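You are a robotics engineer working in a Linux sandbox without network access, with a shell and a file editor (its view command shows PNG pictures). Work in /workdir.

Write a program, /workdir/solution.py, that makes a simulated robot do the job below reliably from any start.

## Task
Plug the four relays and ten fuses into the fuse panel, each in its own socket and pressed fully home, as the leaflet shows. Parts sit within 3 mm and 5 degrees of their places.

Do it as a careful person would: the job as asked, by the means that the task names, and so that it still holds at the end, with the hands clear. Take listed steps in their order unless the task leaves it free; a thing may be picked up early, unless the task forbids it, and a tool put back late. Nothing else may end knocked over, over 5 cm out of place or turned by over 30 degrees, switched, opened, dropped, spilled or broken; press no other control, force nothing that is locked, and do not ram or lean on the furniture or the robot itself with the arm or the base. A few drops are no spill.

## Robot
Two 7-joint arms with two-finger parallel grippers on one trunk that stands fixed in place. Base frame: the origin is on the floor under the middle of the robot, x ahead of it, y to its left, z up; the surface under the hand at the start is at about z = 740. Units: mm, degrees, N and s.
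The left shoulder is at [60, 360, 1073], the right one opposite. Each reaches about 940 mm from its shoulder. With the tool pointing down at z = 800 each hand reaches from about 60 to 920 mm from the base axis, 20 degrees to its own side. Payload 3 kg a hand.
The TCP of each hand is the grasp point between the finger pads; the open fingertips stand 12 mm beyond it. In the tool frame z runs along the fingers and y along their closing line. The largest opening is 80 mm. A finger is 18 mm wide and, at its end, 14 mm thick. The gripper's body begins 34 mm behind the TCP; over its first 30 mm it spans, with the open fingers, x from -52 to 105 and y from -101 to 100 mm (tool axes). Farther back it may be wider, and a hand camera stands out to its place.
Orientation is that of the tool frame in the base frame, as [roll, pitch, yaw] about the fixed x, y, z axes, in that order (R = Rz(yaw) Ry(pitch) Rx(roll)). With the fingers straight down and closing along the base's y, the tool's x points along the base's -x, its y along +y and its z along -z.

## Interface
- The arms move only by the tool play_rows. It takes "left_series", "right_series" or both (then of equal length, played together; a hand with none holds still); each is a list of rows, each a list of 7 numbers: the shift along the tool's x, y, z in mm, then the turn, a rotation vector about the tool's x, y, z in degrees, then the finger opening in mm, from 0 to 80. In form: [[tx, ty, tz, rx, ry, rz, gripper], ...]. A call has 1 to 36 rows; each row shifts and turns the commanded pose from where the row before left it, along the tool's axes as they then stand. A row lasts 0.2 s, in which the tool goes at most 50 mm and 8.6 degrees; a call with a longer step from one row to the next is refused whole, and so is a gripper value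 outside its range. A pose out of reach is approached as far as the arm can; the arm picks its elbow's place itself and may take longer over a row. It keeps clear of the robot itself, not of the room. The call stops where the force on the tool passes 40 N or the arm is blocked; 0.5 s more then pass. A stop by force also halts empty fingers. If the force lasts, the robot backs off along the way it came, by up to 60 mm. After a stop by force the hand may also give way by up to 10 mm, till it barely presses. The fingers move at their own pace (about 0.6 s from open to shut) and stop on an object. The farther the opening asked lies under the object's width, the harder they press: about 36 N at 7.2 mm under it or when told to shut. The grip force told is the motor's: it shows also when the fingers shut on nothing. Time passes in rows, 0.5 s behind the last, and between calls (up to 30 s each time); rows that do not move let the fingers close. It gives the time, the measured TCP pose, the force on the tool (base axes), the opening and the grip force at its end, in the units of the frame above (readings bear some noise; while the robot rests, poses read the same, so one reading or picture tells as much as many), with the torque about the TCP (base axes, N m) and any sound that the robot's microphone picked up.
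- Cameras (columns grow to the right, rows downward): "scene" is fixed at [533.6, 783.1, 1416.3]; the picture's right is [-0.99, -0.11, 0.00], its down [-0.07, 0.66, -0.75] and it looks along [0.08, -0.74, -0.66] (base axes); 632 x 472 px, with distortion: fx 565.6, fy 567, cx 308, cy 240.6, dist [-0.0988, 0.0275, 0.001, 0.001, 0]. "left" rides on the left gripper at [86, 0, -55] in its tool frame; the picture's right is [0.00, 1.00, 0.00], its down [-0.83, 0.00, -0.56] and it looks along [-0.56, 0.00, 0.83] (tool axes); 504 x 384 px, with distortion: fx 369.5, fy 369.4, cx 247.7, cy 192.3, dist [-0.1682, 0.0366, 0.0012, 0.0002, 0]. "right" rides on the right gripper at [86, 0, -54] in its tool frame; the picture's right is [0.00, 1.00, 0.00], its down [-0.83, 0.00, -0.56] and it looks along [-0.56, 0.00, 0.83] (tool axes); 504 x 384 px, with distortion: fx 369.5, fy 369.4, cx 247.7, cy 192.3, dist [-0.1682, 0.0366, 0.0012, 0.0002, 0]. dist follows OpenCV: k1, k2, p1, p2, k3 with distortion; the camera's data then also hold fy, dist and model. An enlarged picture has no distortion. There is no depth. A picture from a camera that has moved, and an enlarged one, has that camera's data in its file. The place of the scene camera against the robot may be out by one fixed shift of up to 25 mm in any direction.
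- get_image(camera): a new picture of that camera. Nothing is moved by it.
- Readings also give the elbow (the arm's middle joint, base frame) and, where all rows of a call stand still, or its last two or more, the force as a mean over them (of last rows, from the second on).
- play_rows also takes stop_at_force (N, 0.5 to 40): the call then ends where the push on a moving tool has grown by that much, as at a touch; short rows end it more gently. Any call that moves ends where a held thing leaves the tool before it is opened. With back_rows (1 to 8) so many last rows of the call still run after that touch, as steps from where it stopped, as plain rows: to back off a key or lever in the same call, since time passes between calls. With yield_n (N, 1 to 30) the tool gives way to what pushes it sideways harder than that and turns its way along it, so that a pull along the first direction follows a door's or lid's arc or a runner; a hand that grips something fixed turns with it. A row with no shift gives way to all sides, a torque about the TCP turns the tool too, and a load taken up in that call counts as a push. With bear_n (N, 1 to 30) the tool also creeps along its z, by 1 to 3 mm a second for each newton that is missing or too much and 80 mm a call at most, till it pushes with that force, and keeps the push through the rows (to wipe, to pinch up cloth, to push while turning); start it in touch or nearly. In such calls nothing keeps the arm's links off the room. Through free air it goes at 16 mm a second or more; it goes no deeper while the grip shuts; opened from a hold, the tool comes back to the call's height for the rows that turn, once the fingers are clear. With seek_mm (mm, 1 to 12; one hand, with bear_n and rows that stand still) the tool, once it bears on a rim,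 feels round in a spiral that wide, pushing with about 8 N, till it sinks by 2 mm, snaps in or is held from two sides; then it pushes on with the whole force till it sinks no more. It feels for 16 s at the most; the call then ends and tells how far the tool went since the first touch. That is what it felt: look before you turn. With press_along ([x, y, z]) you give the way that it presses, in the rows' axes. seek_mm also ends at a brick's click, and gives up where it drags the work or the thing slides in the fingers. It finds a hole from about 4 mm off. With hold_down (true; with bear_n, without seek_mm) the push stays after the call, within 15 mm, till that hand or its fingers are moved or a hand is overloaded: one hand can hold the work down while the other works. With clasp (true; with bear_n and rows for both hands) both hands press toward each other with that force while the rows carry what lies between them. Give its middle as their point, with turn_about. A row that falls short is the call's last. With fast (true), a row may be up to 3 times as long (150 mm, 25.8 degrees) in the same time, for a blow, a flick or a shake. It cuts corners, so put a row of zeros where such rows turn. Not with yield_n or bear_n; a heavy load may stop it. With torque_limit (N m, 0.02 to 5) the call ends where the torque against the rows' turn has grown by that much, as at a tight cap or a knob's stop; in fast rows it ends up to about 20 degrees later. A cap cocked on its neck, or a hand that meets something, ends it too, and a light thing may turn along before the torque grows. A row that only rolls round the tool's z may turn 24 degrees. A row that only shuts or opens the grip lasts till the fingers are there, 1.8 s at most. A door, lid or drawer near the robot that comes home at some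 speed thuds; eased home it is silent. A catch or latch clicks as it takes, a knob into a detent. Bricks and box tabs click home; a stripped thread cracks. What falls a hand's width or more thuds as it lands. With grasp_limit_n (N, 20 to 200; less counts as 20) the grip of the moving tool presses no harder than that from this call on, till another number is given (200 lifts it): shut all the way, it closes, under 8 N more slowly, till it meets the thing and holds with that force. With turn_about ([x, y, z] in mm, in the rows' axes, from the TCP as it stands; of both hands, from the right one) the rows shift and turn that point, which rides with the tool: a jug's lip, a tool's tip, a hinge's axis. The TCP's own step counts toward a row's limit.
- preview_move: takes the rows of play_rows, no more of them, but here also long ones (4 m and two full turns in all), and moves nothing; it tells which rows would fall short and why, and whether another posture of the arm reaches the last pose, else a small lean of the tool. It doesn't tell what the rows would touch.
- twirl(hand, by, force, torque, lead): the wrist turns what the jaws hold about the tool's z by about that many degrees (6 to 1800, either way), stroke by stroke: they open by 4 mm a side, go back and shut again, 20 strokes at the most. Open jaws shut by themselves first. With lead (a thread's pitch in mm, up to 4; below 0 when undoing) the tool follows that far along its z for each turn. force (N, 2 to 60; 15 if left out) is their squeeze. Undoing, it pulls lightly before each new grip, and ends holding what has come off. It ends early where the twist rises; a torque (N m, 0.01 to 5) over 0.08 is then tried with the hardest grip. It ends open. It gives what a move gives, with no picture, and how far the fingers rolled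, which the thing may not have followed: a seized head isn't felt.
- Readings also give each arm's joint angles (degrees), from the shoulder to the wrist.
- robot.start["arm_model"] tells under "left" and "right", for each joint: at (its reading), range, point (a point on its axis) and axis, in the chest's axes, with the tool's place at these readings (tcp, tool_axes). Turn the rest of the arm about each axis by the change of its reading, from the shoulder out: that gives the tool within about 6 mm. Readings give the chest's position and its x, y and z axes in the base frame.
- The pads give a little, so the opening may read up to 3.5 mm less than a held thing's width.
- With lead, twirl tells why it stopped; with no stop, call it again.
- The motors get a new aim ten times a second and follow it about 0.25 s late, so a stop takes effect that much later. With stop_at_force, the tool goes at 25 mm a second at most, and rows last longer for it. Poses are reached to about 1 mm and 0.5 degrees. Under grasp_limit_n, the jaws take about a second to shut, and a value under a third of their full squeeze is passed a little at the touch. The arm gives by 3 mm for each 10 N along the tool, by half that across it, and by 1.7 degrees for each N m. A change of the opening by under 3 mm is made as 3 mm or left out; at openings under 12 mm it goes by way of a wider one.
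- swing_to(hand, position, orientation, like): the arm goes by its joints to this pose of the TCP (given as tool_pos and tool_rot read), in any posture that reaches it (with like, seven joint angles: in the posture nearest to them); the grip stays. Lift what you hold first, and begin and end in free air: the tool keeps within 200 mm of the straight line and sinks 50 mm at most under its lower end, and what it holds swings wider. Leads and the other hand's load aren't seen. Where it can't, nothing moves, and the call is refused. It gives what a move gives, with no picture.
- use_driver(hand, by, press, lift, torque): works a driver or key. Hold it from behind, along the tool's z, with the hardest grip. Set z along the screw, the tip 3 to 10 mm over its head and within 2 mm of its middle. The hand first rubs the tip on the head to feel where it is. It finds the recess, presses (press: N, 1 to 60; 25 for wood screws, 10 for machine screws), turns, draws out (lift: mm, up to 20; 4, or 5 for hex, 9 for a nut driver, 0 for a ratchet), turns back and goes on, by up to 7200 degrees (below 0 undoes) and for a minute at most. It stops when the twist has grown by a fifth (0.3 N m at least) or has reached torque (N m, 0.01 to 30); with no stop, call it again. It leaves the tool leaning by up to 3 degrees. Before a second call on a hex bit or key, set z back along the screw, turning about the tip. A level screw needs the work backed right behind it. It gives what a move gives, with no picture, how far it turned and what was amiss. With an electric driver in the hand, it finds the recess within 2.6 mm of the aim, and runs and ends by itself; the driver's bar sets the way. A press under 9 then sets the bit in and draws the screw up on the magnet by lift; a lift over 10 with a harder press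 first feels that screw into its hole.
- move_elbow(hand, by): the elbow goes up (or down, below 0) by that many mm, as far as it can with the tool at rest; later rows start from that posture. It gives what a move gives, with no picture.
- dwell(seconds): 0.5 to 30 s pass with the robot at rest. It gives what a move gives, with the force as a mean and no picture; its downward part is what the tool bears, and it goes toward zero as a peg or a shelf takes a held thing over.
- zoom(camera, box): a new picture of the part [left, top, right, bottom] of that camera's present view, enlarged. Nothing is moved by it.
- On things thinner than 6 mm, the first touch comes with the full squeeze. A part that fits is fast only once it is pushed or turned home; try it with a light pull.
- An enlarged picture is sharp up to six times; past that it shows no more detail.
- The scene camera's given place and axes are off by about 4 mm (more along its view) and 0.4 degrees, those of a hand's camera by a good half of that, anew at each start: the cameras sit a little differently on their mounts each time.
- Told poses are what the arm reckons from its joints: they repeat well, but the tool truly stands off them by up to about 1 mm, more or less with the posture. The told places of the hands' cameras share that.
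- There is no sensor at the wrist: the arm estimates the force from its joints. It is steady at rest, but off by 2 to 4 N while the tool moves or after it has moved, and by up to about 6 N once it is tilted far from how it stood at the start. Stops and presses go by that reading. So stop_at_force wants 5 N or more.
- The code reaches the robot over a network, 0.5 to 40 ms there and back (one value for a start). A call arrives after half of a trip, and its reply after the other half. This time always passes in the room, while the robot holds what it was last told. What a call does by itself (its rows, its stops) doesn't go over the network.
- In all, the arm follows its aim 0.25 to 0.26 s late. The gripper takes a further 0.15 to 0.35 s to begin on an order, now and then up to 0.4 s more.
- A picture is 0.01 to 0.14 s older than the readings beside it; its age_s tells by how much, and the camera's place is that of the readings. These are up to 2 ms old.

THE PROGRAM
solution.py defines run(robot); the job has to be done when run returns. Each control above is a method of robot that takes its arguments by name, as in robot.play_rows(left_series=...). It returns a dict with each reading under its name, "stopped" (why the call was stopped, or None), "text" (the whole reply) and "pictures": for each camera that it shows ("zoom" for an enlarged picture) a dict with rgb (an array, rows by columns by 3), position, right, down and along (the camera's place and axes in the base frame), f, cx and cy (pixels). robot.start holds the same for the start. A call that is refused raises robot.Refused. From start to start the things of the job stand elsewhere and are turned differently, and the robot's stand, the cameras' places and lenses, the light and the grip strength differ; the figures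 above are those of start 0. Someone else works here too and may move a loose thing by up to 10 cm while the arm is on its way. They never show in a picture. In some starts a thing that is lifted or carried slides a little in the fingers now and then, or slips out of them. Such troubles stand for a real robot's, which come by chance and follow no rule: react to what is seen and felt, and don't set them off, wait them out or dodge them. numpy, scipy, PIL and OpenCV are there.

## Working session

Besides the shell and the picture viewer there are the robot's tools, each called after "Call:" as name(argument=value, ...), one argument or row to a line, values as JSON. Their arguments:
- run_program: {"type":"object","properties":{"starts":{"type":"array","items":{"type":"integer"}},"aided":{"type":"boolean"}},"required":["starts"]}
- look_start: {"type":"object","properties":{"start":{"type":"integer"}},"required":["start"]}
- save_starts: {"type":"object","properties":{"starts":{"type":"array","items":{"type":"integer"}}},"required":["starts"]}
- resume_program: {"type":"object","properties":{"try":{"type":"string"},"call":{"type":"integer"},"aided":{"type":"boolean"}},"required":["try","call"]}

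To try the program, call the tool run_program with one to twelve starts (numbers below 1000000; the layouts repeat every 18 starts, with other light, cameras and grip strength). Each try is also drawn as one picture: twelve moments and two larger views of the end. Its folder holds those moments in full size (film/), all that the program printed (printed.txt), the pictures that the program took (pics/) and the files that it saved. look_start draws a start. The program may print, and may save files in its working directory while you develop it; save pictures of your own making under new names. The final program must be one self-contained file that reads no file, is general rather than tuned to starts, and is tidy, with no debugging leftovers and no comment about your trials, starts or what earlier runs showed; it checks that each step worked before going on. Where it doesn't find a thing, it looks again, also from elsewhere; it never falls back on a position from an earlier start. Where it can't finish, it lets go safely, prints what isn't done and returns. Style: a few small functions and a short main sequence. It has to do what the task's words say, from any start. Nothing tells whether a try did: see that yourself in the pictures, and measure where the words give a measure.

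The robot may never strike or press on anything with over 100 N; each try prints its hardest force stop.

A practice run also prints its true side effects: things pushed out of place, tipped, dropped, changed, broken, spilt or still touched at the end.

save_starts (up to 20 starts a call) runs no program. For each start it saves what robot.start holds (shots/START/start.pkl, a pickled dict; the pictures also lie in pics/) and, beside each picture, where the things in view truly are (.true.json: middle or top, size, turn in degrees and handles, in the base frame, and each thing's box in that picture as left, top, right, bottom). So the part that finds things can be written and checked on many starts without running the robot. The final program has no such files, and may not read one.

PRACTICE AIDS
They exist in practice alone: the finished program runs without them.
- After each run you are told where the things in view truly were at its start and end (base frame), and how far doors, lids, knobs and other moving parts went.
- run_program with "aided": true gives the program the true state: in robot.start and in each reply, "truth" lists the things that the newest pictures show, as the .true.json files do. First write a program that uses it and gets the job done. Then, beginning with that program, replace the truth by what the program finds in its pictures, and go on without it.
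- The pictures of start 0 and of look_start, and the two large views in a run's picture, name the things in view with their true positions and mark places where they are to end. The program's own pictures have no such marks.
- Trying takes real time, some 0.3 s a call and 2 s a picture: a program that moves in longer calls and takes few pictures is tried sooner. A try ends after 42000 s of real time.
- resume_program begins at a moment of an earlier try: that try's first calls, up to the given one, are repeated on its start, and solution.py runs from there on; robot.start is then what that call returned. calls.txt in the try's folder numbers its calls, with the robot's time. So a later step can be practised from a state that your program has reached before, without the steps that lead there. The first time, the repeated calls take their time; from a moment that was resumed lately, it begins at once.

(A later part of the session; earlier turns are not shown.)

```bash
cd /workdir && sed -n 1,420p solution.py
```

```text
"""Plug the four relays and ten fuses into the fuse panel, in the order of the leaflet.

The hands' cameras find the panel by its print, and each part by its colour and outline. A part that lies on its side
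is laid at the panel's front edge and taken again from behind, so that its pins point away from the hand. The pins are
set down on the panel, looked at, felt into their slots and pushed till they snap home. After any trouble the hand is
emptied and the part is sought afresh. Lengths are in mm, angles in degrees, forces in N; poses are 4 x 4 matrices.
"""
import copy
import itertools
from collections import namedtuple
from contextlib import suppress

import cv2
import numpy as np
from numpy.linalg import inv, norm
from scipy.ndimage import gaussian_filter1d
from scipy.optimize import least_squares
from scipy.spatial.transform import Rotation


class Trouble(Exception):
    """A step did not work; the caller recovers and tries again."""


class Lost(Trouble):
    """A part is nowhere to be seen, or no hand gets at it."""


# A picture or a plan that leaves nothing to compute with counts as trouble too.
MISHAPS = (Trouble, ValueError, LookupError, cv2.error)


# ---------------------------------------------------------------- poses and boxes

UP = np.array([0.0, 0.0, 1.0])


def shift(x=0.0, y=0.0, z=0.0):
    pose = np.eye(4)
    pose[:3, 3] = x, y, z
    return pose


def turn(x=0.0, y=0.0, z=0.0):
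    """A pose from a rotation vector in degrees."""
    pose = np.eye(4)
    pose[:3, :3] = Rotation.from_rotvec([x, y, z], degrees=True).as_matrix()
    return pose


def twist(six):
    """A pose from a shift and a rotation vector."""
    return shift(*six[:3]) @ turn(*six[3:6])


def untwist(pose):
    """A pose's shift and rotation vector."""
    return np.r_[pose[:3, 3], Rotation.from_matrix(pose[:3, :3]).as_rotvec(degrees=True)]


def apply(pose, points):
    return np.asarray(points, float) @ pose[:3, :3].T + pose[:3, 3]


def moved(poses, by):
    poses = poses.copy()
    poses[..., :3, 3] += by
    return poses


def unit(vectors):
    return vectors / (norm(vectors, axis=-1, keepdims=True) + 1e-9)


def hand_pose(position, yaw, lean):
    """Fingers down and camera toward the robot, then leant (camera up) and turned."""
    return shift(*position) @ turn(z=yaw) @ turn(y=lean + 180)


Box = namedtuple("Box", "pose half")


def box(x, y, z):
    """A box from its three (low, high) ranges."""
    low, high = np.array([x, y, z], float).T
    return Box(shift(*(low + high) / 2), (high - low) / 2)


def placed(pose, boxes):
    return [Box(pose @ b.pose, b.half) for b in boxes]


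def gap(points, boxes):
    """The signed distance of each point from the nearest box."""
    least = np.full(points.shape[:-1], 1e3)
    for b in boxes:
        out = np.abs((points - b.pose[:3, 3]) @ b.pose[:3, :3]) - b.half
        least = np.minimum(least, norm(np.maximum(out, 0), axis=-1) + np.minimum(out.max(-1), 0))
    return least


def near(boxes, point, reach):
    return [b for b in boxes if gap(point, [b]) < reach]


def hidden(points, eye, boxes):
    """Which points have a box between them and the eye."""
    found = np.zeros((points - eye).shape[:-1], bool)
    for b in boxes:
        start = (points - b.pose[:3, 3]) @ b.pose[:3, :3]
        way = (eye - points) @ b.pose[:3, :3] + 1e-9
        one, two = (-b.half - start) / way, (b.half - start) / way
        enter, leave = np.minimum(one, two).max(-1), np.maximum(one, two).min(-1)
        found |= (enter < leave) & (leave > 0) & (enter < 1)
    return found


class Chain:
    """The kinematics of one arm, for many postures at once."""

    EASY, LEEWAY = np.array([0, 0, 0, 100, 0, 70, 0]), np.array([150, 120, 90, 200, 120, 400, 600])

    def __init__(self, start, hand):
        model, chest = start["arm_model"][hand], np.array(start["chest position"])
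        self.at, self.axes = np.array(model["at"]), unit(np.array(model["axis"]))
        self.low, self.high = np.array(model["range"]).T
        self.points = np.array(model["point"]) + chest
        self.tool = shift(*(np.array(model["tcp"]) + chest))
        self.tool[:3, :3] = Rotation.from_matrix(np.array(model["tool_axes"]).T).as_matrix()
        self.crosses = np.cross(np.eye(3), self.axes[:, None])

    def forward(self, joints):
        """The joints' points and axes, and the tool's pose."""
        angles = np.radians(joints - self.at)[..., None, None]
        turns = np.eye(3) + np.sin(angles) * self.crosses + (1 - np.cos(angles)) * (self.crosses @ self.crosses)
        steps = np.tile(np.eye(4), (len(joints), 7, 1, 1))
        steps[..., :3, :3] = turns
        steps[..., :3, 3] = self.points - (turns @ self.points[..., None])[..., 0]
        for k in range(1, 7):
            steps[:, k] = steps[:, k - 1] @ steps[:, k]
        points = (steps[..., :3, :3] @ self.points[..., None])[..., 0] + steps[..., :3, 3]
        return points, (steps[..., :3, :3] @ self.axes[..., None])[..., 0], steps[:, 6] @ self.tool

    def strain(self, joints):
        """Per joint: a cost that rises near its limits, and the slope of that cost."""
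        pinch = np.exp(-np.stack([joints - self.low, self.high - joints]) / 12)
        off = (joints - self.EASY) / self.LEEWAY
        return 4 * pinch.sum(0) + off ** 2, (pinch[1] - pinch[0]) / 3 + 2 * off / self.LEEWAY

    def solve(self, goals, seeds, rounds=45):
        """Postures that put the tool at the goals, and their cost (inf where there is none)."""
        joints = np.array(seeds, float)
        for left in range(rounds, -1, -1):
            points, axes, tools = self.forward(joints)
            askew = Rotation.from_matrix(goals[:, :3, :3] @ tools[:, :3, :3].transpose(0, 2, 1)).as_rotvec()
            error = np.hstack([(goals[:, :3, 3] - tools[:, :3, 3]) / 300, askew])
            if left == 0:
                break
            rates = np.concatenate([np.cross(axes, tools[:, None, :3, 3] - points) / 300, axes], 2)
            back = rates @ inv(rates.transpose(0, 2, 1) @ rates + 1e-3 * np.eye(6))
            ease = -np.clip(10 * self.strain(joints)[1], -0.3, 0.3) * (left > 6)
            step = ease + (back @ (error - (ease[:, None] @ rates)[:, 0])[..., None])[..., 0]
            step /= np.maximum(1, np.abs(step).max(1, keepdims=True) / 0.5)
            joints = np.clip(joints + np.degrees(step), self.low + 3, self.high - 3)
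        return joints, np.where(norm(error, axis=1) < 2e-3, self.strain(joints)[0].sum(1), np.inf)


# ---------------------------------------------------------------- the things of the job
# Panel frame: origin in the middle of its top, x toward the relay row, z up.
# Part frame: origin under the body, x across the pins, z from the pins to the head,
# so that a part which is home has the pose of its socket.

TABLE_LEVEL = 740.0
PANEL_HEIGHT = 50.0
PANEL_EDGE = -60.0
HOUSING = [box((-60, 60), (-115, 115), (-44, 0)), box((-63.5, 63.5), (-118.5, 118.5), (-44, -3))]
PLATE = [box((-80, 80), (-145, 145), (-50, -44))]
TABLE = [box((-385, 440), (-690, 2000), (-250, -50))]
WALLS = [box((-2000, 2000), (-1000, -735), (-800, 2000)), box((435, 1000), (-2000, 2000), (-800, 2000))]
CABLE_LINE = np.array([(60, 0, -26), (97, -1, -28), (113, -9, -32), (125, -28, -36), (130, -92, -40)], float)
LEAFLET = [Box(shift(69, 0, 131) @ turn(y=26.8), np.array([4.0, 218, 150])), box((0, 193), (-218, 218), (0, 4))]
LEAFLET_ZONE = [Box(shift(140, 0, -PANEL_HEIGHT) @ LEAFLET[0].pose, np.array([4.0, 400, 150]))]
HOLDERS = [box((-60, 60), (-80, 80), (0, 18)), box((-60, 60), (-60, 60), (0, 18))]


def tube(line, radius):
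    """Boxes along a line of points."""
    pieces = []
    for a, b in zip(line, line[1:]):
        pose = shift(*(a + b) / 2)
        across = unit(np.cross(UP, b - a))
        pose[:3, :3] = np.c_[unit(b - a), across, np.cross(unit(b - a), across)]
        pieces.append(Box(pose, np.array([norm(b - a) / 2 + 1, radius, radius])))
    return pieces


CABLE = tube(CABLE_LINE[:2], 10.5) + tube(CABLE_LINE[1:], 9.5)


def edge_samples(b, rounding, spacing, trim):
    """Rows of: a point of a box's edge, the normals of its two faces, and its rounding."""
    rows, half = [], b.half - rounding
    for along, one, two in ((0, 1, 2), (1, 2, 0), (2, 0, 1)):
        reach = b.half[along] - trim
        steps = np.linspace(-reach, reach, int(2 * reach / spacing) + 2) if reach > 0.3 else []
        for s1, s2, step in itertools.product((-1, 1), (-1, 1), steps):
            n1, n2 = s1 * np.eye(3)[one], s2 * np.eye(3)[two]
            rows.append(np.r_[b.pose[:3, 3] + (n1 + n2) * half + step * np.eye(3)[along], n1, n2, rounding])
    return np.array(rows)


class Shape:
    """A kind of part: the boxes of its body and pins, points along their edges, and the turns in which it fits."""

    def __init__(self, body, pins, rounding, spacing, turns):
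        self.boxes, self.pins, self.turns = body + pins, pins, turns
        self.width, self.thickness = 2 * np.max([b.half for b in body], 0)[:2]
        self.height, self.pin = body[-1].pose[2, 3] + body[-1].half[2], 2 * pins[0].half[2]
        self.middle = np.array([0, 0, self.height / 2])
        self.radius = norm([self.width, self.thickness, self.height + self.pin]) / 2
        plastic = np.vstack([edge_samples(b, rounding, spacing, rounding + 0.5) for b in body])
        metal = np.vstack([edge_samples(b, 0, spacing * 0.6, 1.3) for b in pins])
        metal = metal[metal[:, 2] < -0.5]
        self.edges, self.rim = np.vstack([plastic, metal]), 2 * (self.width + self.height) / spacing
        self.metal = np.arange(len(self.edges)) >= len(plastic)


def pin(x, y, wide, thick, long):
    return box((x - wide / 2, x + wide / 2), (y - thick / 2, y + thick / 2), (-long, 0))


def fuse(width, thickness, height, pitch, blade, spacing):
    """A flat body with a slightly wider head and two blades; it fits either way round."""
    w, t, neck = width / 2, thickness / 2, height - 2.3
    body = [box((0.4 - w, w - 0.4), (0.27 - t, t - 0.27), (0, neck)), box((-w, w), (-t, t), (neck, height))]
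    return Shape(body, [pin(x, 0, *blade) for x in (-pitch / 2, pitch / 2)], 0.3, spacing, (0, 180))


RELAY = Shape([box((-13.95, 13.95), (-13.95, 13.95), (0, 24.9))],
              [pin(8, 0, 0.8, 6.4, 11)] + [pin(x, y, 6.4, 0.8, 11) for x, y in ((-8, 0), (0, 8.4), (0, -8.4))],
              1.15, 2.2, (0,))
MAXI = fuse(28.9, 8.7, 21.45, 16.5, (8.1, 0.8, 12.5), 2.0)
BLADE = fuse(18.9, 5.3, 12.4, 9.3, (5.3, 0.65, 6.8), 1.3)


class Part:
    """A relay or fuse, with its socket's pose in the panel frame."""

    def __init__(self, colour, kind, shape, socket):
        self.name, self.colour, self.shape, self.socket = f"{colour} {kind}", colour, shape, socket


def socket_row(kind, shape, colours, x, y, pitch):
    return [Part(colour, kind, shape, shift(x, y - k * pitch)) for k, colour in enumerate(colours.split())]


# The leaflet's steps 2, 3 and 4, each from left to right.
STEPS = [socket_row("relay", RELAY, "black green grey yellow", 34, 78, 52),
         socket_row("maxi fuse", MAXI, "blue orange green red", -24, 92, 26),
         socket_row("blade fuse", BLADE, "yellow red green brown blue purple", -24, -18, 16.5)]
PARTS = sum(STEPS, [])


def socket_frames():
    """Points along the white frames printed round the sockets, and the lines' directions."""
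    points, ways = [], []
    for part, side in itertools.product(PARTS, (-1, 1)):
        x, y = part.shape.width / 2 + 1.8, part.shape.thickness / 2 + 1.8
        along_x = [(t, side * y, 0) for t in np.linspace(2 - x, x - 2, 9)]
        along_y = [(side * x, t, 0) for t in np.linspace(2 - y, y - 2, int(y / 2) + 2)]
        points += list(apply(part.socket, along_x + along_y))
        ways += [(1, 0, 0)] * len(along_x) + [(0, 1, 0)] * len(along_y)
    return np.array(points), np.array(ways, float)


PRINT, PRINT_WAYS = socket_frames()


def finger_boxes(opening):
    """The fingers as the hand's camera sees them, in the tool frame."""
    w = opening / 2
    return [box((-x, x), sorted((s * (w + a), s * (w + b))), z) for s in (-1, 1)
            for x, a, b, z in ((9.5, -0.5, 15, (-7, 12.5)), (11.5, 6, 29, (-40, -6)))]


# ---------------------------------------------------------------- pictures and model fitting

# Hues as log(red / green) and log(green / blue); greys as ranges of log brightness against the table's wood.
HUES = {"wood": (0.13, 0.205), "green": (-0.78, 0.62), "yellow": (0.15, 1.25), "blue": (-0.62, -0.56),
        "orange": (0.59, 1.05), "red": (1.2, 0.14), "brown": (0.43, 0.42), "purple": (0.46, -0.69)}
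DEPTHS = {"wood": (0.9, 1.1), "brown": (0.75, 1.3), "orange": (0.75, 1.6)}
GREYS = {"black": (-3, -0.15), "grey": (-0.65, 0.45), "metal": (-0.55, 3), "white": (-0.3, 3), "plain": (-3, 0.45)}


class View:
    """An undistorted picture of a hand's camera, with the poses of camera and tool."""

    def __init__(self, picture, arm):
        self.rgb, self.f = picture["rgb"], picture["f"]
        self.centre = np.array([picture["cx"], picture["cy"]]) - 0.5
        self.tool, self.pose = arm.pose, arm.pose @ arm.lens
        self.fingers = placed(self.tool, finger_boxes(arm.width))
        self.develop(arm.cast)

    def develop(self, cast):
        """The maps of tone, hue and light against the wood's; burnt is what an overexposed picture has bleached."""
        self.tone = np.log(cv2.GaussianBlur(self.rgb.astype(np.float32), (0, 0), 0.8) + 25)
        smooth = cv2.GaussianBlur(self.rgb.astype(np.float32), (0, 0), 0.7)
        self.clipped = smooth.max(2) > 247
        self.burnt = self.clipped & (smooth.min(2) > 190)
        self.burnt &= self.burnt.mean() > 0.2
        logs = np.log(smooth + 12)
        self.chroma, light = -np.diff(logs, axis=2) - np.float32(cast), logs.mean(2)
        wood = (likeness(self, "wood") > 0.5) | self.burnt
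        self.light = np.where(self.burnt, 1, light - (np.median(light[wood]) if wood.mean() > 0.05 else 5.2))

    @property
    def eye(self):
        return self.pose[:3, 3]

    def nudged(self, pixels):
        """The same view with its picture shifted a little."""
        other = copy.copy(self)
        other.centre = self.centre + pixels
        return other

    def project(self, points):
        local = (points - self.eye) @ self.pose[:3, :3]
        return self.centre + self.f * local[..., :2] / np.maximum(local[..., 2:], 1)

    def on_level(self, pixels, z):
        """Where the pixels' rays meet a level plane."""
        rays = ((pixels - self.centre) / self.f) @ self.pose[:3, :2].T + self.pose[:3, 2]
        return self.eye + rays * ((z - self.eye[2]) / np.minimum(rays[..., 2:], -1e-3))

    def scale(self, point):
        """Pixels for a millimetre at that point."""
        return self.f / max((point - self.eye) @ self.pose[:3, 2], 1)

    def inside(self, pixels, margin=3):
        return ((pixels > margin) & (pixels < np.array(self.rgb.shape[1::-1]) - 1 - margin)).all(-1)

    def sees(self, points, blockers):
        return self.inside(self.project(points)) & ~hidden(points, self.eye, blockers + self.fingers)

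    def normals(self, points, ways):
        """The picture's normals of lines that run these ways through the points."""
        along = unit(self.project(points + 0.1 * ways) - self.project(points))
        return along[:, ::-1] * [-1, 1]


def likeness(view, colour):
    """For each pixel, from 0 to 1, how much it looks like that colour; "blank" is where there is no print."""
    if colour == "blank":
        lines = cv2.morphologyEx(view.light, cv2.MORPH_TOPHAT, np.ones((7, 7)))
        return np.clip(1.5 - cv2.dilate(lines, np.ones((5, 5))) / 0.15, 0, 1)
    if colour in HUES:
        hue = np.float32(HUES[colour])
        depth = np.clip(view.chroma @ hue / (hue @ hue), *DEPTHS.get(colour, (0.45, 1.6)))[..., None]
        return np.exp(-(norm(view.chroma - depth * hue, axis=2) / (0.07 + 0.16 * norm(hue) * depth[..., 0])) ** 4)
    warmth = view.chroma @ unit(np.float32(HUES["wood"]))
    plain = np.clip(2.2 - 13 * warmth, 0, 1) * (norm(view.chroma, axis=2) < 0.3)
    low, high = GREYS[colour]
    return plain * np.clip(np.minimum(view.light - low, high - view.light) / 0.2 + 0.5, 0, 1)


def camera_pose(picture):
    pose = shift(*picture["position"])
    pose[:3, :3] = Rotation.from_matrix(np.c_[picture["right"], picture["down"], picture["along"]]).as_matrix()
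    return pose


def sample(image, pixels):
    """An image's values at a two-dimensional array of pixel positions."""
    image, pixels = np.asarray(image, np.float32), np.ascontiguousarray(pixels, np.float32)
    return cv2.remap(image, pixels, None, cv2.INTER_LINEAR, borderMode=cv2.BORDER_REPLICATE)


Match = namedtuple("Match", "view points normals pixels weights")


def match_lines(view, points, normals, reach, ridge):
    """Search across model lines for the picture's bright lines (ridge) or edges."""
    pixels, count = view.project(points), int(max(reach, 2) * 2) + 5
    steps = np.arange(-count, count + 1) * 0.5
    profile = sample(view.tone, pixels[:, None] + steps[:, None] * normals[:, None])
    if ridge:
        line = gaussian_filter1d(profile.mean(2), max(1.0, 0.5 * view.scale(points.mean(0))), axis=1)
        strength = line - np.percentile(line, 20, axis=1, keepdims=True)
    else:
        profile = np.exp(profile)
        strength = 4 * norm(gaussian_filter1d(profile / profile.mean(1, keepdims=True), 1.0, axis=1, order=1), axis=2)
    peaks = (strength[:, 1:-1] >= strength[:, :-2]) & (strength[:, 1:-1] > strength[:, 2:])
    appeal = peaks * np.sqrt(np.abs(strength[:, 1:-1])) * np.exp(-0.7 * (steps[1:-1] / max(reach, 2)) ** 2)
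    rows, best = np.arange(len(points)), appeal.argmax(1) + 1
    before, top, after = (strength[rows, best + k] for k in (-1, 0, 1))
    found = steps[best] + np.clip(0.25 * (after - before) / (2 * top - before - after + 1e-6), -0.25, 0.25)
    weights = np.clip((top - 0.04) / 0.12, 0, 1) * peaks.any(1)
    return Match(view, points, normals, pixels + found[:, None] * normals, weights)


def misses(match):
    """How many pixels each matched model point lies off its line in the picture."""
    return ((match.pixels - match.view.project(match.points)) * match.normals).sum(1)


def best_step(matches, pivot, slack, gone, tolerance):
    """The twist about the pivot, and each view's nudge, that fit the matches best; slack bounds gone plus step."""
    rows, errors, weights = [], [], []
    for k, m in enumerate(matches):
        if m:
            pull = np.stack([((m.view.project(m.points + 0.01 * e) - m.view.project(m.points)) * m.normals).sum(1)
                             for e in np.eye(3)], 1) / 0.01
            nudge = np.kron(np.eye(len(matches))[k], m.normals * m.view.scale(pivot))
            grain = max(tolerance * m.view.scale(pivot), 0.4)
            rows.append(np.hstack([pull, np.radians(np.cross(m.points - pivot, pull)), nudge]) / grain)
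            errors.append(misses(m) / grain)
            weights.append(m.weights)
    rows, errors, weights = np.vstack(rows), np.concatenate(errors), np.concatenate(weights)
    step, stiffness = np.zeros(len(slack)), 1 / np.square(slack)
```

```bash
cd /workdir && sed -n 420,900p solution.py
```

```text
    step, stiffness = np.zeros(len(slack)), 1 / np.square(slack)
    for _ in range(5):
        weighted = rows.T * weights / (1 + (errors - rows @ step) ** 2)
        step = np.linalg.solve(weighted @ rows + np.diag(stiffness), weighted @ errors - stiffness * gone)
    return step


def fit(matcher, views, guess, pivot, reaches, slack):
    """Draw a pose to the views' lines over ever shorter reaches (mm). Several views may disagree a little."""
    slack = np.r_[slack, np.full(2 * len(views), 0.7 if len(views) > 1 else 1e-3)]
    pose, gone = guess, np.zeros(len(slack))
    for reach in reaches + reaches[-1:]:
        here = apply(pose, pivot)
        nudges = gone[6:].reshape(-1, 2)
        matches = [matcher(view.nudged(by * view.scale(here)), pose, reach) for view, by in zip(views, nudges)]
        if not any(matches):
            break
        step = best_step(matches, here, slack, gone, reach / 4)
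        pose, gone = shift(*here) @ twist(step) @ shift(*-here) @ pose, gone + step
    return pose, [m for m in matches if m]


def agreement(matches, tolerance):
    """The share of the visible model points that have a line of the picture within so many mm."""
    hits = [m.weights * (np.abs(misses(m)) < max(1, tolerance * m.view.scale(m.points.mean(0)))) for m in matches]
    return np.concatenate(hits).mean() if hits else 0.0


def outline(shape, pose, view, blockers):
    """A part's visible edge points, their normals in the picture, and which are on its contour."""
    points = apply(pose, shape.edges[:, :3])
    one, two = shape.edges[:, 3:6] @ pose[:3, :3].T, shape.edges[:, 6:9] @ pose[:3, :3].T
    rays, ways = view.eye - points, np.cross(one, two)
    faces = ((one * rays).sum(1) > 0).astype(int) + ((two * rays).sum(1) > 0)
    out = unit(np.cross(ways, rays))
    out *= np.sign((out * (one + two)).sum(1))[:, None]
    points = points + shape.edges[:, 9:] * np.where(faces[:, None] == 1, out, unit(one + two))
    keep = (faces == 1) | (faces == 2) & ~shape.metal
    keep[keep] = view.sees(points[keep], blockers)
    outside = points + (0.15 + shape.edges[:, 9:] / 2) * unit(one + two)
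    keep[keep] = ~hidden(outside[keep], view.eye, placed(pose, shape.boxes))
    normals = view.normals(points[keep], ways[keep])
    normals *= np.sign(((view.project(points + out) - view.project(points))[keep] * normals).sum(1) + 1e-9)[:, None]
    return points[keep], normals, (faces == 1)[keep], shape.metal[keep]


def fit_part(shape, views, guess, blockers, slack, reaches=(3, 3, 2, 2, 1.5, 1, 0.7, 0.5), pivot=None):
    """A part's pose by its contour, and the share of the contour that the views confirm."""
    def matcher(view, pose, reach):
        points, normals, contour, _ = outline(shape, pose, view, blockers)
        if contour.sum() >= 6:
            return match_lines(view, points[contour], normals[contour], reach * view.scale(pose[:3, 3]), False)

    pose, matches = fit(matcher, views, guess, shape.middle if pivot is None else pivot, reaches, slack)
    return pose, agreement(matches, 0.4)


def fit_panel(view, guess, blockers, slack=(3, 3, 3, 0.3, 0.3, 1), reaches=(2, 2, 1.5, 1, 0.8)):
    """The panel's pose by its print, the share of the visible print that the view confirms, and its point count."""
    def matcher(view, pose, reach):
        points = apply(pose, PRINT)
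        seen = view.sees(points + (0.5 + max(guess[2, 3] - pose[2, 3], 0)) * UP, blockers)
        if seen.sum() >= 12:
            normals = view.normals(points[seen], PRINT_WAYS[seen] @ pose[:3, :3].T)
            return match_lines(view, points[seen], normals, reach * view.scale(points[seen].mean(0)), True)

    pivot = apply(inv(guess), view.on_level(view.centre, guess[2, 3]))
    pose, matches = fit(matcher, [view], guess, pivot, reaches, slack)
    return pose, agreement(matches, 0.5), sum(len(m.points) for m in matches)


def refit_panel(view, panel, blockers):
    """The panel's pose by a close view. The slots' rims can pass for print, so guesses to each side are tried too."""
    fits = [fit_panel(view, panel @ shift(*by), blockers, (0.7, 0.7, 0.2, 0.05, 0.05, 0.2), (1.2, 1, 0.8, 0.5))
            for by in ((0, 0), (0, -1.5), (0, 1.5), (-1.5, 0), (1.5, 0))]
    return next((pose for pose, share, _ in fits if share > 0.85), fits[0][0])


def level_grid(centre, reach, step):
    """A square of points on the centre's level, indexed by x and y."""
    steps = np.arange(-reach, reach + step / 2, step)
    return centre + np.stack(np.meshgrid(steps, steps, [0.0], indexing="ij"), -1)[:, :, 0]


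def best_places(image, grid, pattern, yaws, count):
    """The poses at which a pattern fits best on an image of the grid, with their scores."""
    size, places = len(pattern), []
    image = np.pad(image.astype(np.float32), size // 2)
    for yaw in yaws:
        rotation = cv2.getRotationMatrix2D((size // 2,) * 2, yaw, 1)
        template = cv2.warpAffine(pattern.astype(np.float32), rotation, (size, size))
        score = cv2.matchTemplate(image, template, cv2.TM_CCORR) / pattern[pattern > 0].sum()
        peaks = np.argwhere((score == cv2.dilate(score, np.ones((7, 7)))) & (score >= 0.6 * score.max()))
        places += [(score[i, j], shift(*grid[i, j]) @ turn(z=yaw)) for i, j in peaks[:200]]
    return sorted(places, key=lambda place: -place[0])[:count]


def find_panel(view, z):
    """The panel's pose by its print, and how well that fits."""
    grid = level_grid(view.on_level(view.centre, z), 260, 1)
    grey = cv2.GaussianBlur(view.tone.mean(2), (0, 0), 0.3 * view.scale(grid[260, 260]))
    pixels = view.project(grid)
    lines = cv2.morphologyEx(sample(grey, pixels), cv2.MORPH_TOPHAT, np.ones((4, 4)))
    lines = np.minimum(lines, 0.15) * view.inside(pixels)
    pattern = np.zeros((241, 241))
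    pattern[tuple(np.round(PRINT[:, :2] + 120).astype(int).T)] = 1
    pattern = cv2.GaussianBlur(pattern, (0, 0), 1.3) - cv2.GaussianBlur(pattern, (0, 0), 3)
    tries = []
    for _, guess in best_places(lines, grid, pattern, np.arange(-30, 31, 2.0), 8):
        pose, share, count = fit_panel(view, guess, [], (9, 9, 9, 0.3, 0.3, 5), (3, 3, 2, 2, 1.5, 1))
        tries.append((pose, share * min(1, count / (0.7 * len(PRINT)))))
    return max(tries, key=lambda found: found[1])


def find_fingers(view, opening):
    """Where the camera sees the point between its own fingers, by the seams of their dark tips (camera frame)."""
    seam = np.array([(8.55, opening / 2 + 9.55, z) for z in np.linspace(-3, 6, 10)]
                    + [(x, opening / 2 + 7.7, -6.1) for x in np.linspace(-5.5, 5.5, 10)])
    seam, best = np.vstack([seam, seam * [1, -1, 1]]), np.zeros(3)
    for step in (1.0, 0.4, 0.1):
        offsets = best + step * np.array(list(itertools.product(range(-8, 9), repeat=3)))
        contrast = sum(np.sign(out) * sample(view.tone.mean(2), view.project(apply(
            view.tool, seam + offsets[:, None] + out * np.sign(seam * [0, 1, 0])))) for out in (-1, -0.4, 0.4, 1))
        best = offsets[contrast.sum(1).argmax()]
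    return apply(inv(view.pose) @ view.tool, best)


def calibrate(views, panel, fingers, lens):
    """The camera's true pose on the tool and the panel's pose, from the fingers and a panel of known height."""
    fits = [(view, *find_panel(view, panel[2, 3])) for view in views]
    seen = [(view.tool, inv(view.pose) @ fit_panel(view, pose, [], (4, 4, 4, 1.5, 1.5, 1), (1.5, 1, 0.8, 0.6))[0])
            for view, pose, quality in fits if quality > 0.6]
    if len(seen) < 2:
        raise Trouble("the panel's print is not clear")

    def residuals(guess):
        camera, pose = lens @ twist(guess[:6]), panel @ twist(guess[6:])
        errors = [untwist(inv(pose) @ tool @ camera @ local) / [0.5, 0.5, 0.5, 0.1, 0.1, 0.1] for tool, local in seen]
        return np.concatenate(errors + [apply(camera, fingers) / 0.15,
                                        guess / [3, 3, 4, 0.3, 0.3, 0.3, 20, 20, 0.3, 0.02, 0.02, 5]])

    best = least_squares(residuals, np.zeros(12), loss="soft_l1").x
    return lens @ twist(best[:6]), panel @ twist(best[6:])

# ---------------------------------------------------------------- a part's pose from close pictures

class Clues:
    """Small maps of a view: edge strength in eight directions, then likeness to the part's colour and to metal."""

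    PAD = 40

    def __init__(self, view, part, point, blockers, fineness):
        self.view, self.shape, self.blockers = view, part.shape, blockers
        self.zoom = min(1.0, fineness / view.scale(point))
        down, right = np.gradient(self.shrunk(view.tone), axis=(0, 1))
        total = np.sqrt((down ** 2 + right ** 2).sum(2)) + 1e-6
        maps = []
        for angle in np.arange(8) * np.pi / 8:
            across = norm(right * np.cos(angle) + down * np.sin(angle), axis=2)
            maps.append(cv2.GaussianBlur(np.tanh(across / 0.06) * (across / total) ** 6, (0, 0), 0.6))
        maps += [self.shrunk(likeness(view, colour)) for colour in (part.colour, "metal")]
        self.maps = np.pad(np.float32(maps), [(0, 0), (self.PAD,) * 2, (self.PAD,) * 2])

    def shrunk(self, image):
        return cv2.resize(image, None, fx=self.zoom, fy=self.zoom, interpolation=cv2.INTER_AREA)

    def scores(self, pose, offsets):
        """How well the maps bear out the part at this pose, moved by each of the offsets."""
        points, normals, contour, metal = outline(self.shape, pose, self.view, self.blockers)
        middle = apply(pose, self.shape.middle)
        pixels, outward = self.view.project(points), normals * self.view.scale(middle)
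        rim, pins = contour & ~metal, contour & metal
        ways = np.round(np.arctan2(normals[:, 1], normals[:, 0]) / (np.pi / 8)).astype(int) % 8
        # Each probe: which points, how many mm outside them, in which map, with what weight.
        probes = [(rim, 0, ways, 1.0), (pins, 0, ways, 0.7), (~contour, 0, ways, 0.3),
                  (rim, -1.2, 8, 0.6), (rim, 1.2, 8, -0.5), (pins, -0.4, 9, 0.3), (pins, 1.0, 9, -0.3)]
        places = np.vstack([(pixels + out * outward)[which] for which, out, _, _ in probes])
        layers = np.concatenate([np.broadcast_to(layer, len(pixels))[which] for which, _, layer, _ in probes])
        weights = np.concatenate([np.full(which.sum(), weight, np.float32) for which, _, _, weight in probes])
        moves = np.round((self.view.project(middle + offsets) - self.view.project(middle)) * self.zoom).astype(int)
        moves = np.clip(moves, 9 - self.PAD, self.PAD - 9) @ [1, self.maps.shape[2]]
        moves, back = np.unique(moves, return_inverse=True)
        x, y = (np.round((places + 0.5) * self.zoom - 0.5).astype(int) + self.PAD).T
        cells = np.ravel_multi_index((layers, y, x), self.maps.shape, mode="clip")
        found = weights @ self.maps.take(cells[:, None] + moves, mode="clip") - 0.4 * weights[layers < 8].sum()
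        return found[back] / self.shape.rim


def lying(shape, tilt=0):
    """A part's poses on the level z = 0, its middle over the origin: on its sides (so tilted), its head, its pins."""
    sides = [turn(y=90 + tilt) @ turn(z=roll) for roll in (90, 0, 270, 180)[:4 // len(shape.turns)]]
    rests = [rest @ shift(*-shape.middle) for rest in sides + [turn(x=180), np.eye(4)]]
    return [shift(z=-lowest(shape, rest)) @ rest for rest in rests]


def lowest(shape, pose):
    return min((b.pose[2, 3] - np.abs(b.pose[2, :3]) @ b.half) for b in placed(pose, shape.boxes))


def turned(pose, middle, rotation):
    """A part's pose, turned about its middle by a rotation vector of the base frame."""
    point = apply(pose, middle)
    return shift(*point) @ turn(*rotation) @ shift(*-point) @ pose


def fit_about(part, views, foot, floor, blockers):
    """Fit a part that lies about the point foot: the score, the share of its contour that is seen, and its pose."""
    shape, step = part.shape, part.shape.radius / 16
    coarse, fine = ([Clues(view, part, foot, blockers, fineness) for view in views] for fineness in (1.1 / step, 2.5))
    play = level_grid(np.zeros(3), 1.2, 0.4).reshape(-1, 3)

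    def likeliest(poses, reach, rises):
        offsets = (level_grid(np.zeros(3), reach * step, step)[..., None, :] + np.outer(rises, UP)).reshape(-1, 3)
        scores = np.array([sum(clues.scores(pose, offsets) for clues in coarse) for pose in poses])
        scores = scores - 0.002 * np.abs(offsets[:, 2])
        return [shift(*offsets[scores[k].argmax()]) @ poses[k] for k in np.argsort(-scores.max(1))[:6]]

    def refined(guess, tilt):
        pose, share = fit_part(shape, views, guess, blockers, (3, 3, 1.5, tilt, tilt, 6))
        doubt = 0.06 * (np.abs(pose[2, :3]).max() < 0.999) + 0.1 * max(floor - 3 - lowest(shape, pose), 0)
        return np.mean([clues.scores(pose, play).max() for clues in fine]) - doubt, share, pose

    rests = [shift(*foot) @ turn(z=yaw) @ rest for rest in lying(shape) for yaw in range(0, 360, 9)]
    rests = likeliest(rests, 13, [rise for rise in (-6, -3, 0, 3, 6) if foot[2] + rise > floor - 1])
    fits = [refined(guess, tilt) for guess in rests for tilt in (0.02, 5)]
    best = max(fits, key=lambda found: found[0])[2]
    twins = [best @ shift(*shape.middle) @ turn(*flip) @ turn(z=roll) @ shift(*-shape.middle)
             for flip in ((0, 0, 0), (180, 0, 0)) for roll in (0, 90, 180, 270)[:1 if len(shape.turns) > 1 else 4]]
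    leans = [turn(z=way)[:3, 0] * angle for way in range(0, 360, 45) for angle in (12, 25)]
    leaning = [turned(twin, shape.middle, lean) for twin in twins for lean in leans]
    leaning = likeliest(leaning, 3, (-3, -1.5, 0, 1.5, 3))
    fits += [refined(guess, tilt) for guess in twins for tilt in (0.02, 5)] + [refined(guess, 5) for guess in leaning]
    return max(fits, key=lambda found: found[0])


def locate(part, views, foot, floor, blockers):
    """The best fit of a part near the point foot; where a fit ends far from there, the search follows it."""
    fits = []
    for _ in range(3):
        fits.append(fit_about(part, views, foot, floor, blockers))
        way = (apply(fits[-1][2], part.shape.middle) - foot) * [1, 1, 0]
        if norm(way) < 0.6 * part.shape.radius:
            break
        foot = foot + way
    return max(fits, key=lambda found: found[0])


def relocate(part, view, pose, blockers, reach, turns):
    """A part's pose by one view, on the level of an expected pose, within reach and turns of it; and its score."""
    middle = apply(pose, part.shape.middle)
    clues = Clues(view, part, middle, blockers, 25 / reach)
    offsets = level_grid(np.zeros(3), reach, reach / 25).reshape(-1, 3)
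    guesses = []
    for rotation in turns:
        guess = turned(pose, part.shape.middle, rotation)
        scores = clues.scores(guess, offsets) - 0.004 * norm(offsets, axis=1) - 0.002 * norm(rotation)
        guesses.append((scores.max(), shift(*offsets[scores.argmax()]) @ guess))
    return max(guesses, key=lambda guess: guess[0])[::-1]


# ---------------------------------------------------------------- the arms

def ball_grid(xs, ys, zs, radius):
    return np.array([(*p, radius) for p in itertools.product(xs, ys, zs)], float)


# Balls (x, y, z, radius) that fill the gripper's body, its block, its camera and the wrist.
HAND = np.vstack([ball_grid((-9, 9), np.linspace(-91, 91, 11), (-45, -60, -85), 11),
                  ball_grid((-46, -34), (-12, 0, 12), (-51, -63, -75), 7),
                  ball_grid((89,), (-6, 6), (-65,), 18), ball_grid((45, 65), (0,), (-85,), 14),
                  ball_grid((0,), (0,), (-135, -170), 46), ball_grid((0,), (-75, 75), (-120,), 28)])
FINGER = np.vstack([ball_grid((-7, -2.4, 2.4, 7), (2, 7, 12.4), (9, 4, -3), 2),
                    ball_grid((-5, 0, 5), (2, 7, 12.4), (10,), 2),
                    ball_grid((-5, 5), (13,), (-11,), 5), ball_grid((-5, 5), (20,), (-20, -30), 6.5)])

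# Joint angles: those from which a posture is sought, and those of an arm that is drawn back.
SEEDS = np.array([[a, 25, -a / 3, 110, b, 60, c] for a, b in ((10, 0), (60, 20), (50, -125), (10, 120))
                  for c in (-160, -50, 70)], float)
HOME = np.array([-9, -28, 0, 140, 0, 68, -9], float)


def finger_balls(opening):
    one = FINGER + [0, opening / 2, 0, 0]
    return np.vstack([one, one * [1, -1, 1, 1]])


def room(tools, balls, boxes):
    """For each tool pose, the least distance of the balls that ride with it from the boxes."""
    points = balls[:, :3] @ tools[:, :3, :3].transpose(0, 2, 1) + tools[:, None, :3, 3]
    return (gap(points, boxes) - balls[:, 3]).min(1)


class Arm:
    """An arm with gripper and camera: aim is its commanded pose, pose the measured one, hold a part's in the tool."""

    def __init__(self, robot, hand):
        self.robot, self.hand, self.chain = robot, hand, Chain(robot.start, hand)
        self.side = 1 if hand == "left" else -1
        self.read(robot.start)
        self.aim, self.opening, self.hold = self.pose, 80.0, None
        self.optics = robot.start["pictures"][hand]
        self.lens, self.cast, self.dazzled = inv(self.pose) @ camera_pose(self.optics), np.zeros(2), False

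    def ask(self, control, **arguments):
        """Call one of the robot's controls."""
        try:
            return getattr(self.robot, control)(**arguments)
        except self.robot.Refused as refusal:
            raise Trouble(str(refusal)) from refusal

    def read(self, reply):
        self.pose = shift(*reply[self.hand + "_tool_pos"])
        self.pose[:3, :3] = Rotation.from_euler("xyz", reply[self.hand + "_tool_rot"], degrees=True).as_matrix()
        self.joints = np.array(reply[self.hand + "_joint angles"])
        self.force = np.array(reply[self.hand + "_contact_force"])
        self.width, self.stopped = reply[self.hand + "_grip_width"], reply["stopped"]
        self.heard = reply.get("heard")

    def rows(self, goal, step):
        """Rows that take the aim to the goal; the robot reads them in tenths."""
        start, change = self.aim, untwist(inv(self.aim) @ goal)
        count = max(1, int(np.ceil(max(norm(change[:3]) / step, norm(change[3:]) / min(8, step)))))
        for k in range(1, count + 1):
            row = np.round(untwist(inv(self.aim) @ start @ twist(change * k / count)), 1)
            self.aim = self.aim @ twist(row)
            yield [*row.tolist(), self.opening]

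    def line(self, *goals, step=30.0, **options):
        """Straight moves through the goals; False where a force stopped them."""
        way = unit(goals[-1][:3, 3] - ((self.aim,) + goals)[-2][:3, 3])
        rows = [row for goal in goals for row in self.rows(goal, step)]
        for first in range(0, len(rows), 36):
            self.read(self.ask("play_rows", **{self.hand + "_series": rows[first:first + 36]}, **options))
            if self.stopped:
                touched = shift(*way * ((self.pose[:3, 3] - self.aim[:3, 3]) @ way)) @ self.aim
                self.aim = touched if options else self.pose
                break
        off = untwist(inv(self.aim) @ self.pose)
        if norm(off[:3]) > 3 + 1.2 * norm(self.force) or norm(off[3:]) > 4 + 0.2 * norm(self.force):
            self.aim = self.pose
        return not self.stopped

    def grip(self, opening):
        self.opening = float(np.clip(opening, 0, 80))
        self.line(self.aim)

    def touch(self, goal, force=6.0, step=2.0):
        """Feel toward the goal; True where something was met."""
        return not self.line(goal, step=step, stop_at_force=force)

    def room(self, joints, boxes):
        """For each posture, the least distance of the arm's links and the gripper's body from the boxes."""
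        points, _, tools = self.chain.forward(joints)
        links = np.stack([points[:, 3] + t * (points[:, 4] - points[:, 3]) for t in (0, 0.35, 0.7, 1)]
                         + [points[:, 6] - 110 * tools[:, :3, 2]], 1)
        arm = (gap(links, boxes) - [85, 70, 75, 90, 62]).min(1)
        return np.minimum(arm, room(tools, HAND, boxes))

    def postures(self, goals, boxes):
        """The easiest posture for each goal that keeps the arm off the boxes, and its cost."""
        seeds = np.vstack([SEEDS, self.joints])
        joints, cost = self.chain.solve(np.repeat(goals, len(seeds), 0), np.tile(seeds, (len(goals), 1)))
        fine = np.isfinite(cost)
        if fine.any():
            cost[fine] += np.where(self.room(joints[fine], boxes) > 2, 0, np.inf)
        cost = (cost + np.abs(joints - self.joints).max(1) / 300).reshape(len(goals), -1)
        best = cost.argmin(1)
        return joints.reshape(len(goals), -1, 7)[np.arange(len(goals)), best], cost.min(1)

    def lead_ins(self, starts, ends, boxes):
        """The postures at the starts that suit the ends of the straight moves from there, and their cost."""
        joints, cost = self.postures(ends, boxes)
        joints, more = self.chain.solve(starts, joints, 20)
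        return joints, np.maximum(cost, more)

    def clear(self, start, end, boxes):
        """Whether the joints can go straight from one posture to the other."""
        joints = np.linspace(start, end, 8 + int(np.abs(end - start).max() / 3))
        tips = np.vstack([finger_balls(self.opening)[::3], [0, 0, 15, 22 * (self.hold is not None)]])
        free = np.minimum(self.room(joints, boxes), room(self.chain.forward(joints)[2], tips, boxes))
        return free.min() > min(25, free[[0, -1]].min() - 3)

    def route(self, joints, boxes):
        """The postures by way of which the arm gets to this one, rising where it has to."""
        ends = np.array([self.joints, joints])
        ways = [[]]
        for rise in (50, 120, 220):
            raised, cost = self.chain.solve(shift(-rise / 2, 0, rise) @ self.chain.forward(ends)[2], ends)
            raised = list(raised[np.isfinite(cost)])
            ways += [[one] for one in raised] + [raised]
        for way in ways + [[HOME], raised[:1] + [HOME] + raised[1:]]:
            path = [self.joints, *way, joints]
            if all(self.clear(a, b, boxes) for a, b in zip(path, path[1:])):
                return path[1:]
        raise Trouble("no free way for the arm")

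    def swing(self, joints, goal=None):
        """One move by the joints: in halves where the tool would stray far, by rows where it is refused."""
        tools = self.chain.forward(np.linspace(self.joints, joints, 9))[2]
        stray = tools[:, :3, 3] - np.linspace(tools[0, :3, 3], tools[-1, :3, 3], 9)
        if norm(stray, axis=1).max() > 140 or tools[:, 2, 3].min() < tools[[0, -1], 2, 3].min() - 30:
            self.swing((self.joints + joints) / 2)
            return self.swing(joints, goal)
        goal = tools[-1] if goal is None else goal
        angles = Rotation.from_matrix(goal[:3, :3]).as_euler("xyz", degrees=True)
        try:
            self.read(self.ask("swing_to", hand=self.hand, position=goal[:3, 3].tolist(),
                               orientation=angles.tolist(), like=joints.tolist()))
            self.aim = self.pose if self.stopped else goal
        except Trouble:
            self.line(*tools[1:-1], goal)
        if self.stopped or norm(untwist(inv(goal) @ self.pose)) > 6:
            raise Trouble(self.stopped or "the arm fell short")

    def travel(self, joints, boxes, goal=None):
        """Go to a posture by a free way."""
        *way, last = self.route(joints, boxes)
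        for posture in way:
            self.swing(posture)
        self.swing(last, goal)

    def go(self, goals, boxes, dislike=0.0):
        """Travel to the easiest of the goals."""
        joints, cost = self.postures(np.array(goals), boxes)
        best = np.argmin(cost + dislike)
        if not np.isfinite((cost + dislike)[best]):
            raise Trouble("out of reach")
        self.travel(joints[best], boxes, goals[best])

    def approach(self, start, end, boxes):
        """Travel to a pose in the posture that suits the end of the straight move from there."""
        (joints,), (cost,) = self.lead_ins(start[None], end[None], boxes)
        if not np.isfinite(cost):
            raise Trouble("out of reach")
        self.travel(joints, boxes, start)

    def view_from_above(self, point, distance, boxes, yaws=range(-180, 180, 30), liked=30, unlike=None):
        """Take the camera to where it looks down on the point past the boxes, if need be unlike another view."""
        choices = np.array(list(itertools.product(yaws, (42, 30, 18, 6, -6))))
        goals = np.array([self.eye_on(point, distance, yaw, lean) for yaw, lean in choices])
        eyes, around = (goals @ self.lens)[:, :3, 3], point + [(x, y, 0) for x in (-14, 0, 14) for y in (-14, 0, 14)]
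        dislike = 6 * hidden(around, eyes[:, None], boxes).mean(1) + np.abs(liked - choices[:, 1]) / 20
        if unlike is not None:
            dislike += 5 * np.exp(-(2.5 * norm(eyes - unlike.eye, axis=1) / distance) ** 2)
        dislike[room(goals, finger_balls(self.opening), boxes) < 15] = np.inf
        self.go(goals, boxes, dislike)

    def eye_on(self, point, distance, yaw, lean):
        """The tool pose that has the point in the middle of the picture."""
        tool = hand_pose((0, 0, 0), yaw, lean)
        return shift(*(point - apply(tool @ self.lens, [0, 0, distance]))) @ tool

    def look(self, point=None, span=None):
        """A picture: the whole view, or a span of so many mm round a point."""
        size = np.array(self.optics["rgb"].shape[1::-1], float)
        middle, half = size / 2, size / 2
        if point is not None:
            local = apply(inv(self.pose @ self.lens), point)
            flat = local[:2] / max(local[2], 1)
            bend = 1 + self.optics["dist"][0] * flat @ flat + self.optics["dist"][1] * (flat @ flat) ** 2
            half = half * np.clip(self.optics["f"] * span / max(local[2], 1) / size[1], 1 / 6, 1)
            middle = np.clip(self.optics["f"] * flat * bend + [self.optics["cx"], self.optics["cy"]], half, size - half)
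        frame = np.round(np.r_[middle - half, middle + half]).astype(int).tolist()
        return View(self.ask("zoom", camera=self.hand, box=frame)["pictures"]["zoom"], self)


# ---------------------------------------------------------------- planning a part's way

# hold: the part's pose in the tool frame; play: the room on each side between the open fingers and the part.
Grasps = namedtuple("Grasps", "tools holds widths plays kinds costs")
Plan = namedtuple("Plan", "arm tool hold width play goal")
TIP_GAP = 0.7
TILTS = np.arange(-50, 90, 10)
SLIDES_AND_TILTS = np.array([shift(x) @ turn(y=t) @ shift(z=-3) for x in np.arange(-15, 16, 1.5) for t in TILTS])


def sinking(tools):
    """The direction across the closing line that points down most."""
    return unit(tools[..., :3, 1] * tools[..., 2:3, 1] - UP)
```

```bash
cd /workdir && ls runs/040_start9015 && cat runs/040_start9015/printed.txt && head -5 runs/040_start9015/calls.txt && wc -l runs/040_start9015/calls.txt && cat runs/040_start9011/printed.txt && wc -l runs/040_start9011/calls.txt; cat tmp/times.py
```

```text
calls.txt
film
film.png
pics
printed.txt
solution.py
All relays and fuses are home.
1 1.6 s swing_to
2 3.6 s swing_to
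3 3.6 s zoom
4 6.5 s swing_to
5 8.1 s play_rows
836 runs/040_start9015/calls.txt
yellow relay: stopped (left hand): the held thing left the tool; the commanded pose is now the measured one; trying again
green maxi fuse: it is not well between the fingers; trying again
purple blade fuse: it is not where it was; trying again
All relays and fuses are home.
1066 runs/040_start9011/calls.txt
import sys
for run in sys.argv[1:]:
    rows=[l.split() for l in open(f"runs/{run}/calls.txt")]
    t=0; out=[]
    for r in rows:
        d=float(r[1])-t; t=float(r[1])
        k={'play_rows':'p','swing_to':'S','zoom':'Z'}[r[3]]
        out.append((f"\n{r[0]}@{t:.0f}:Z " if k=='Z' else f"{k}{d:.1f} "))
    print(run); print("\n".join(l for l in "".join(out).split("\n") if True)); print()
```

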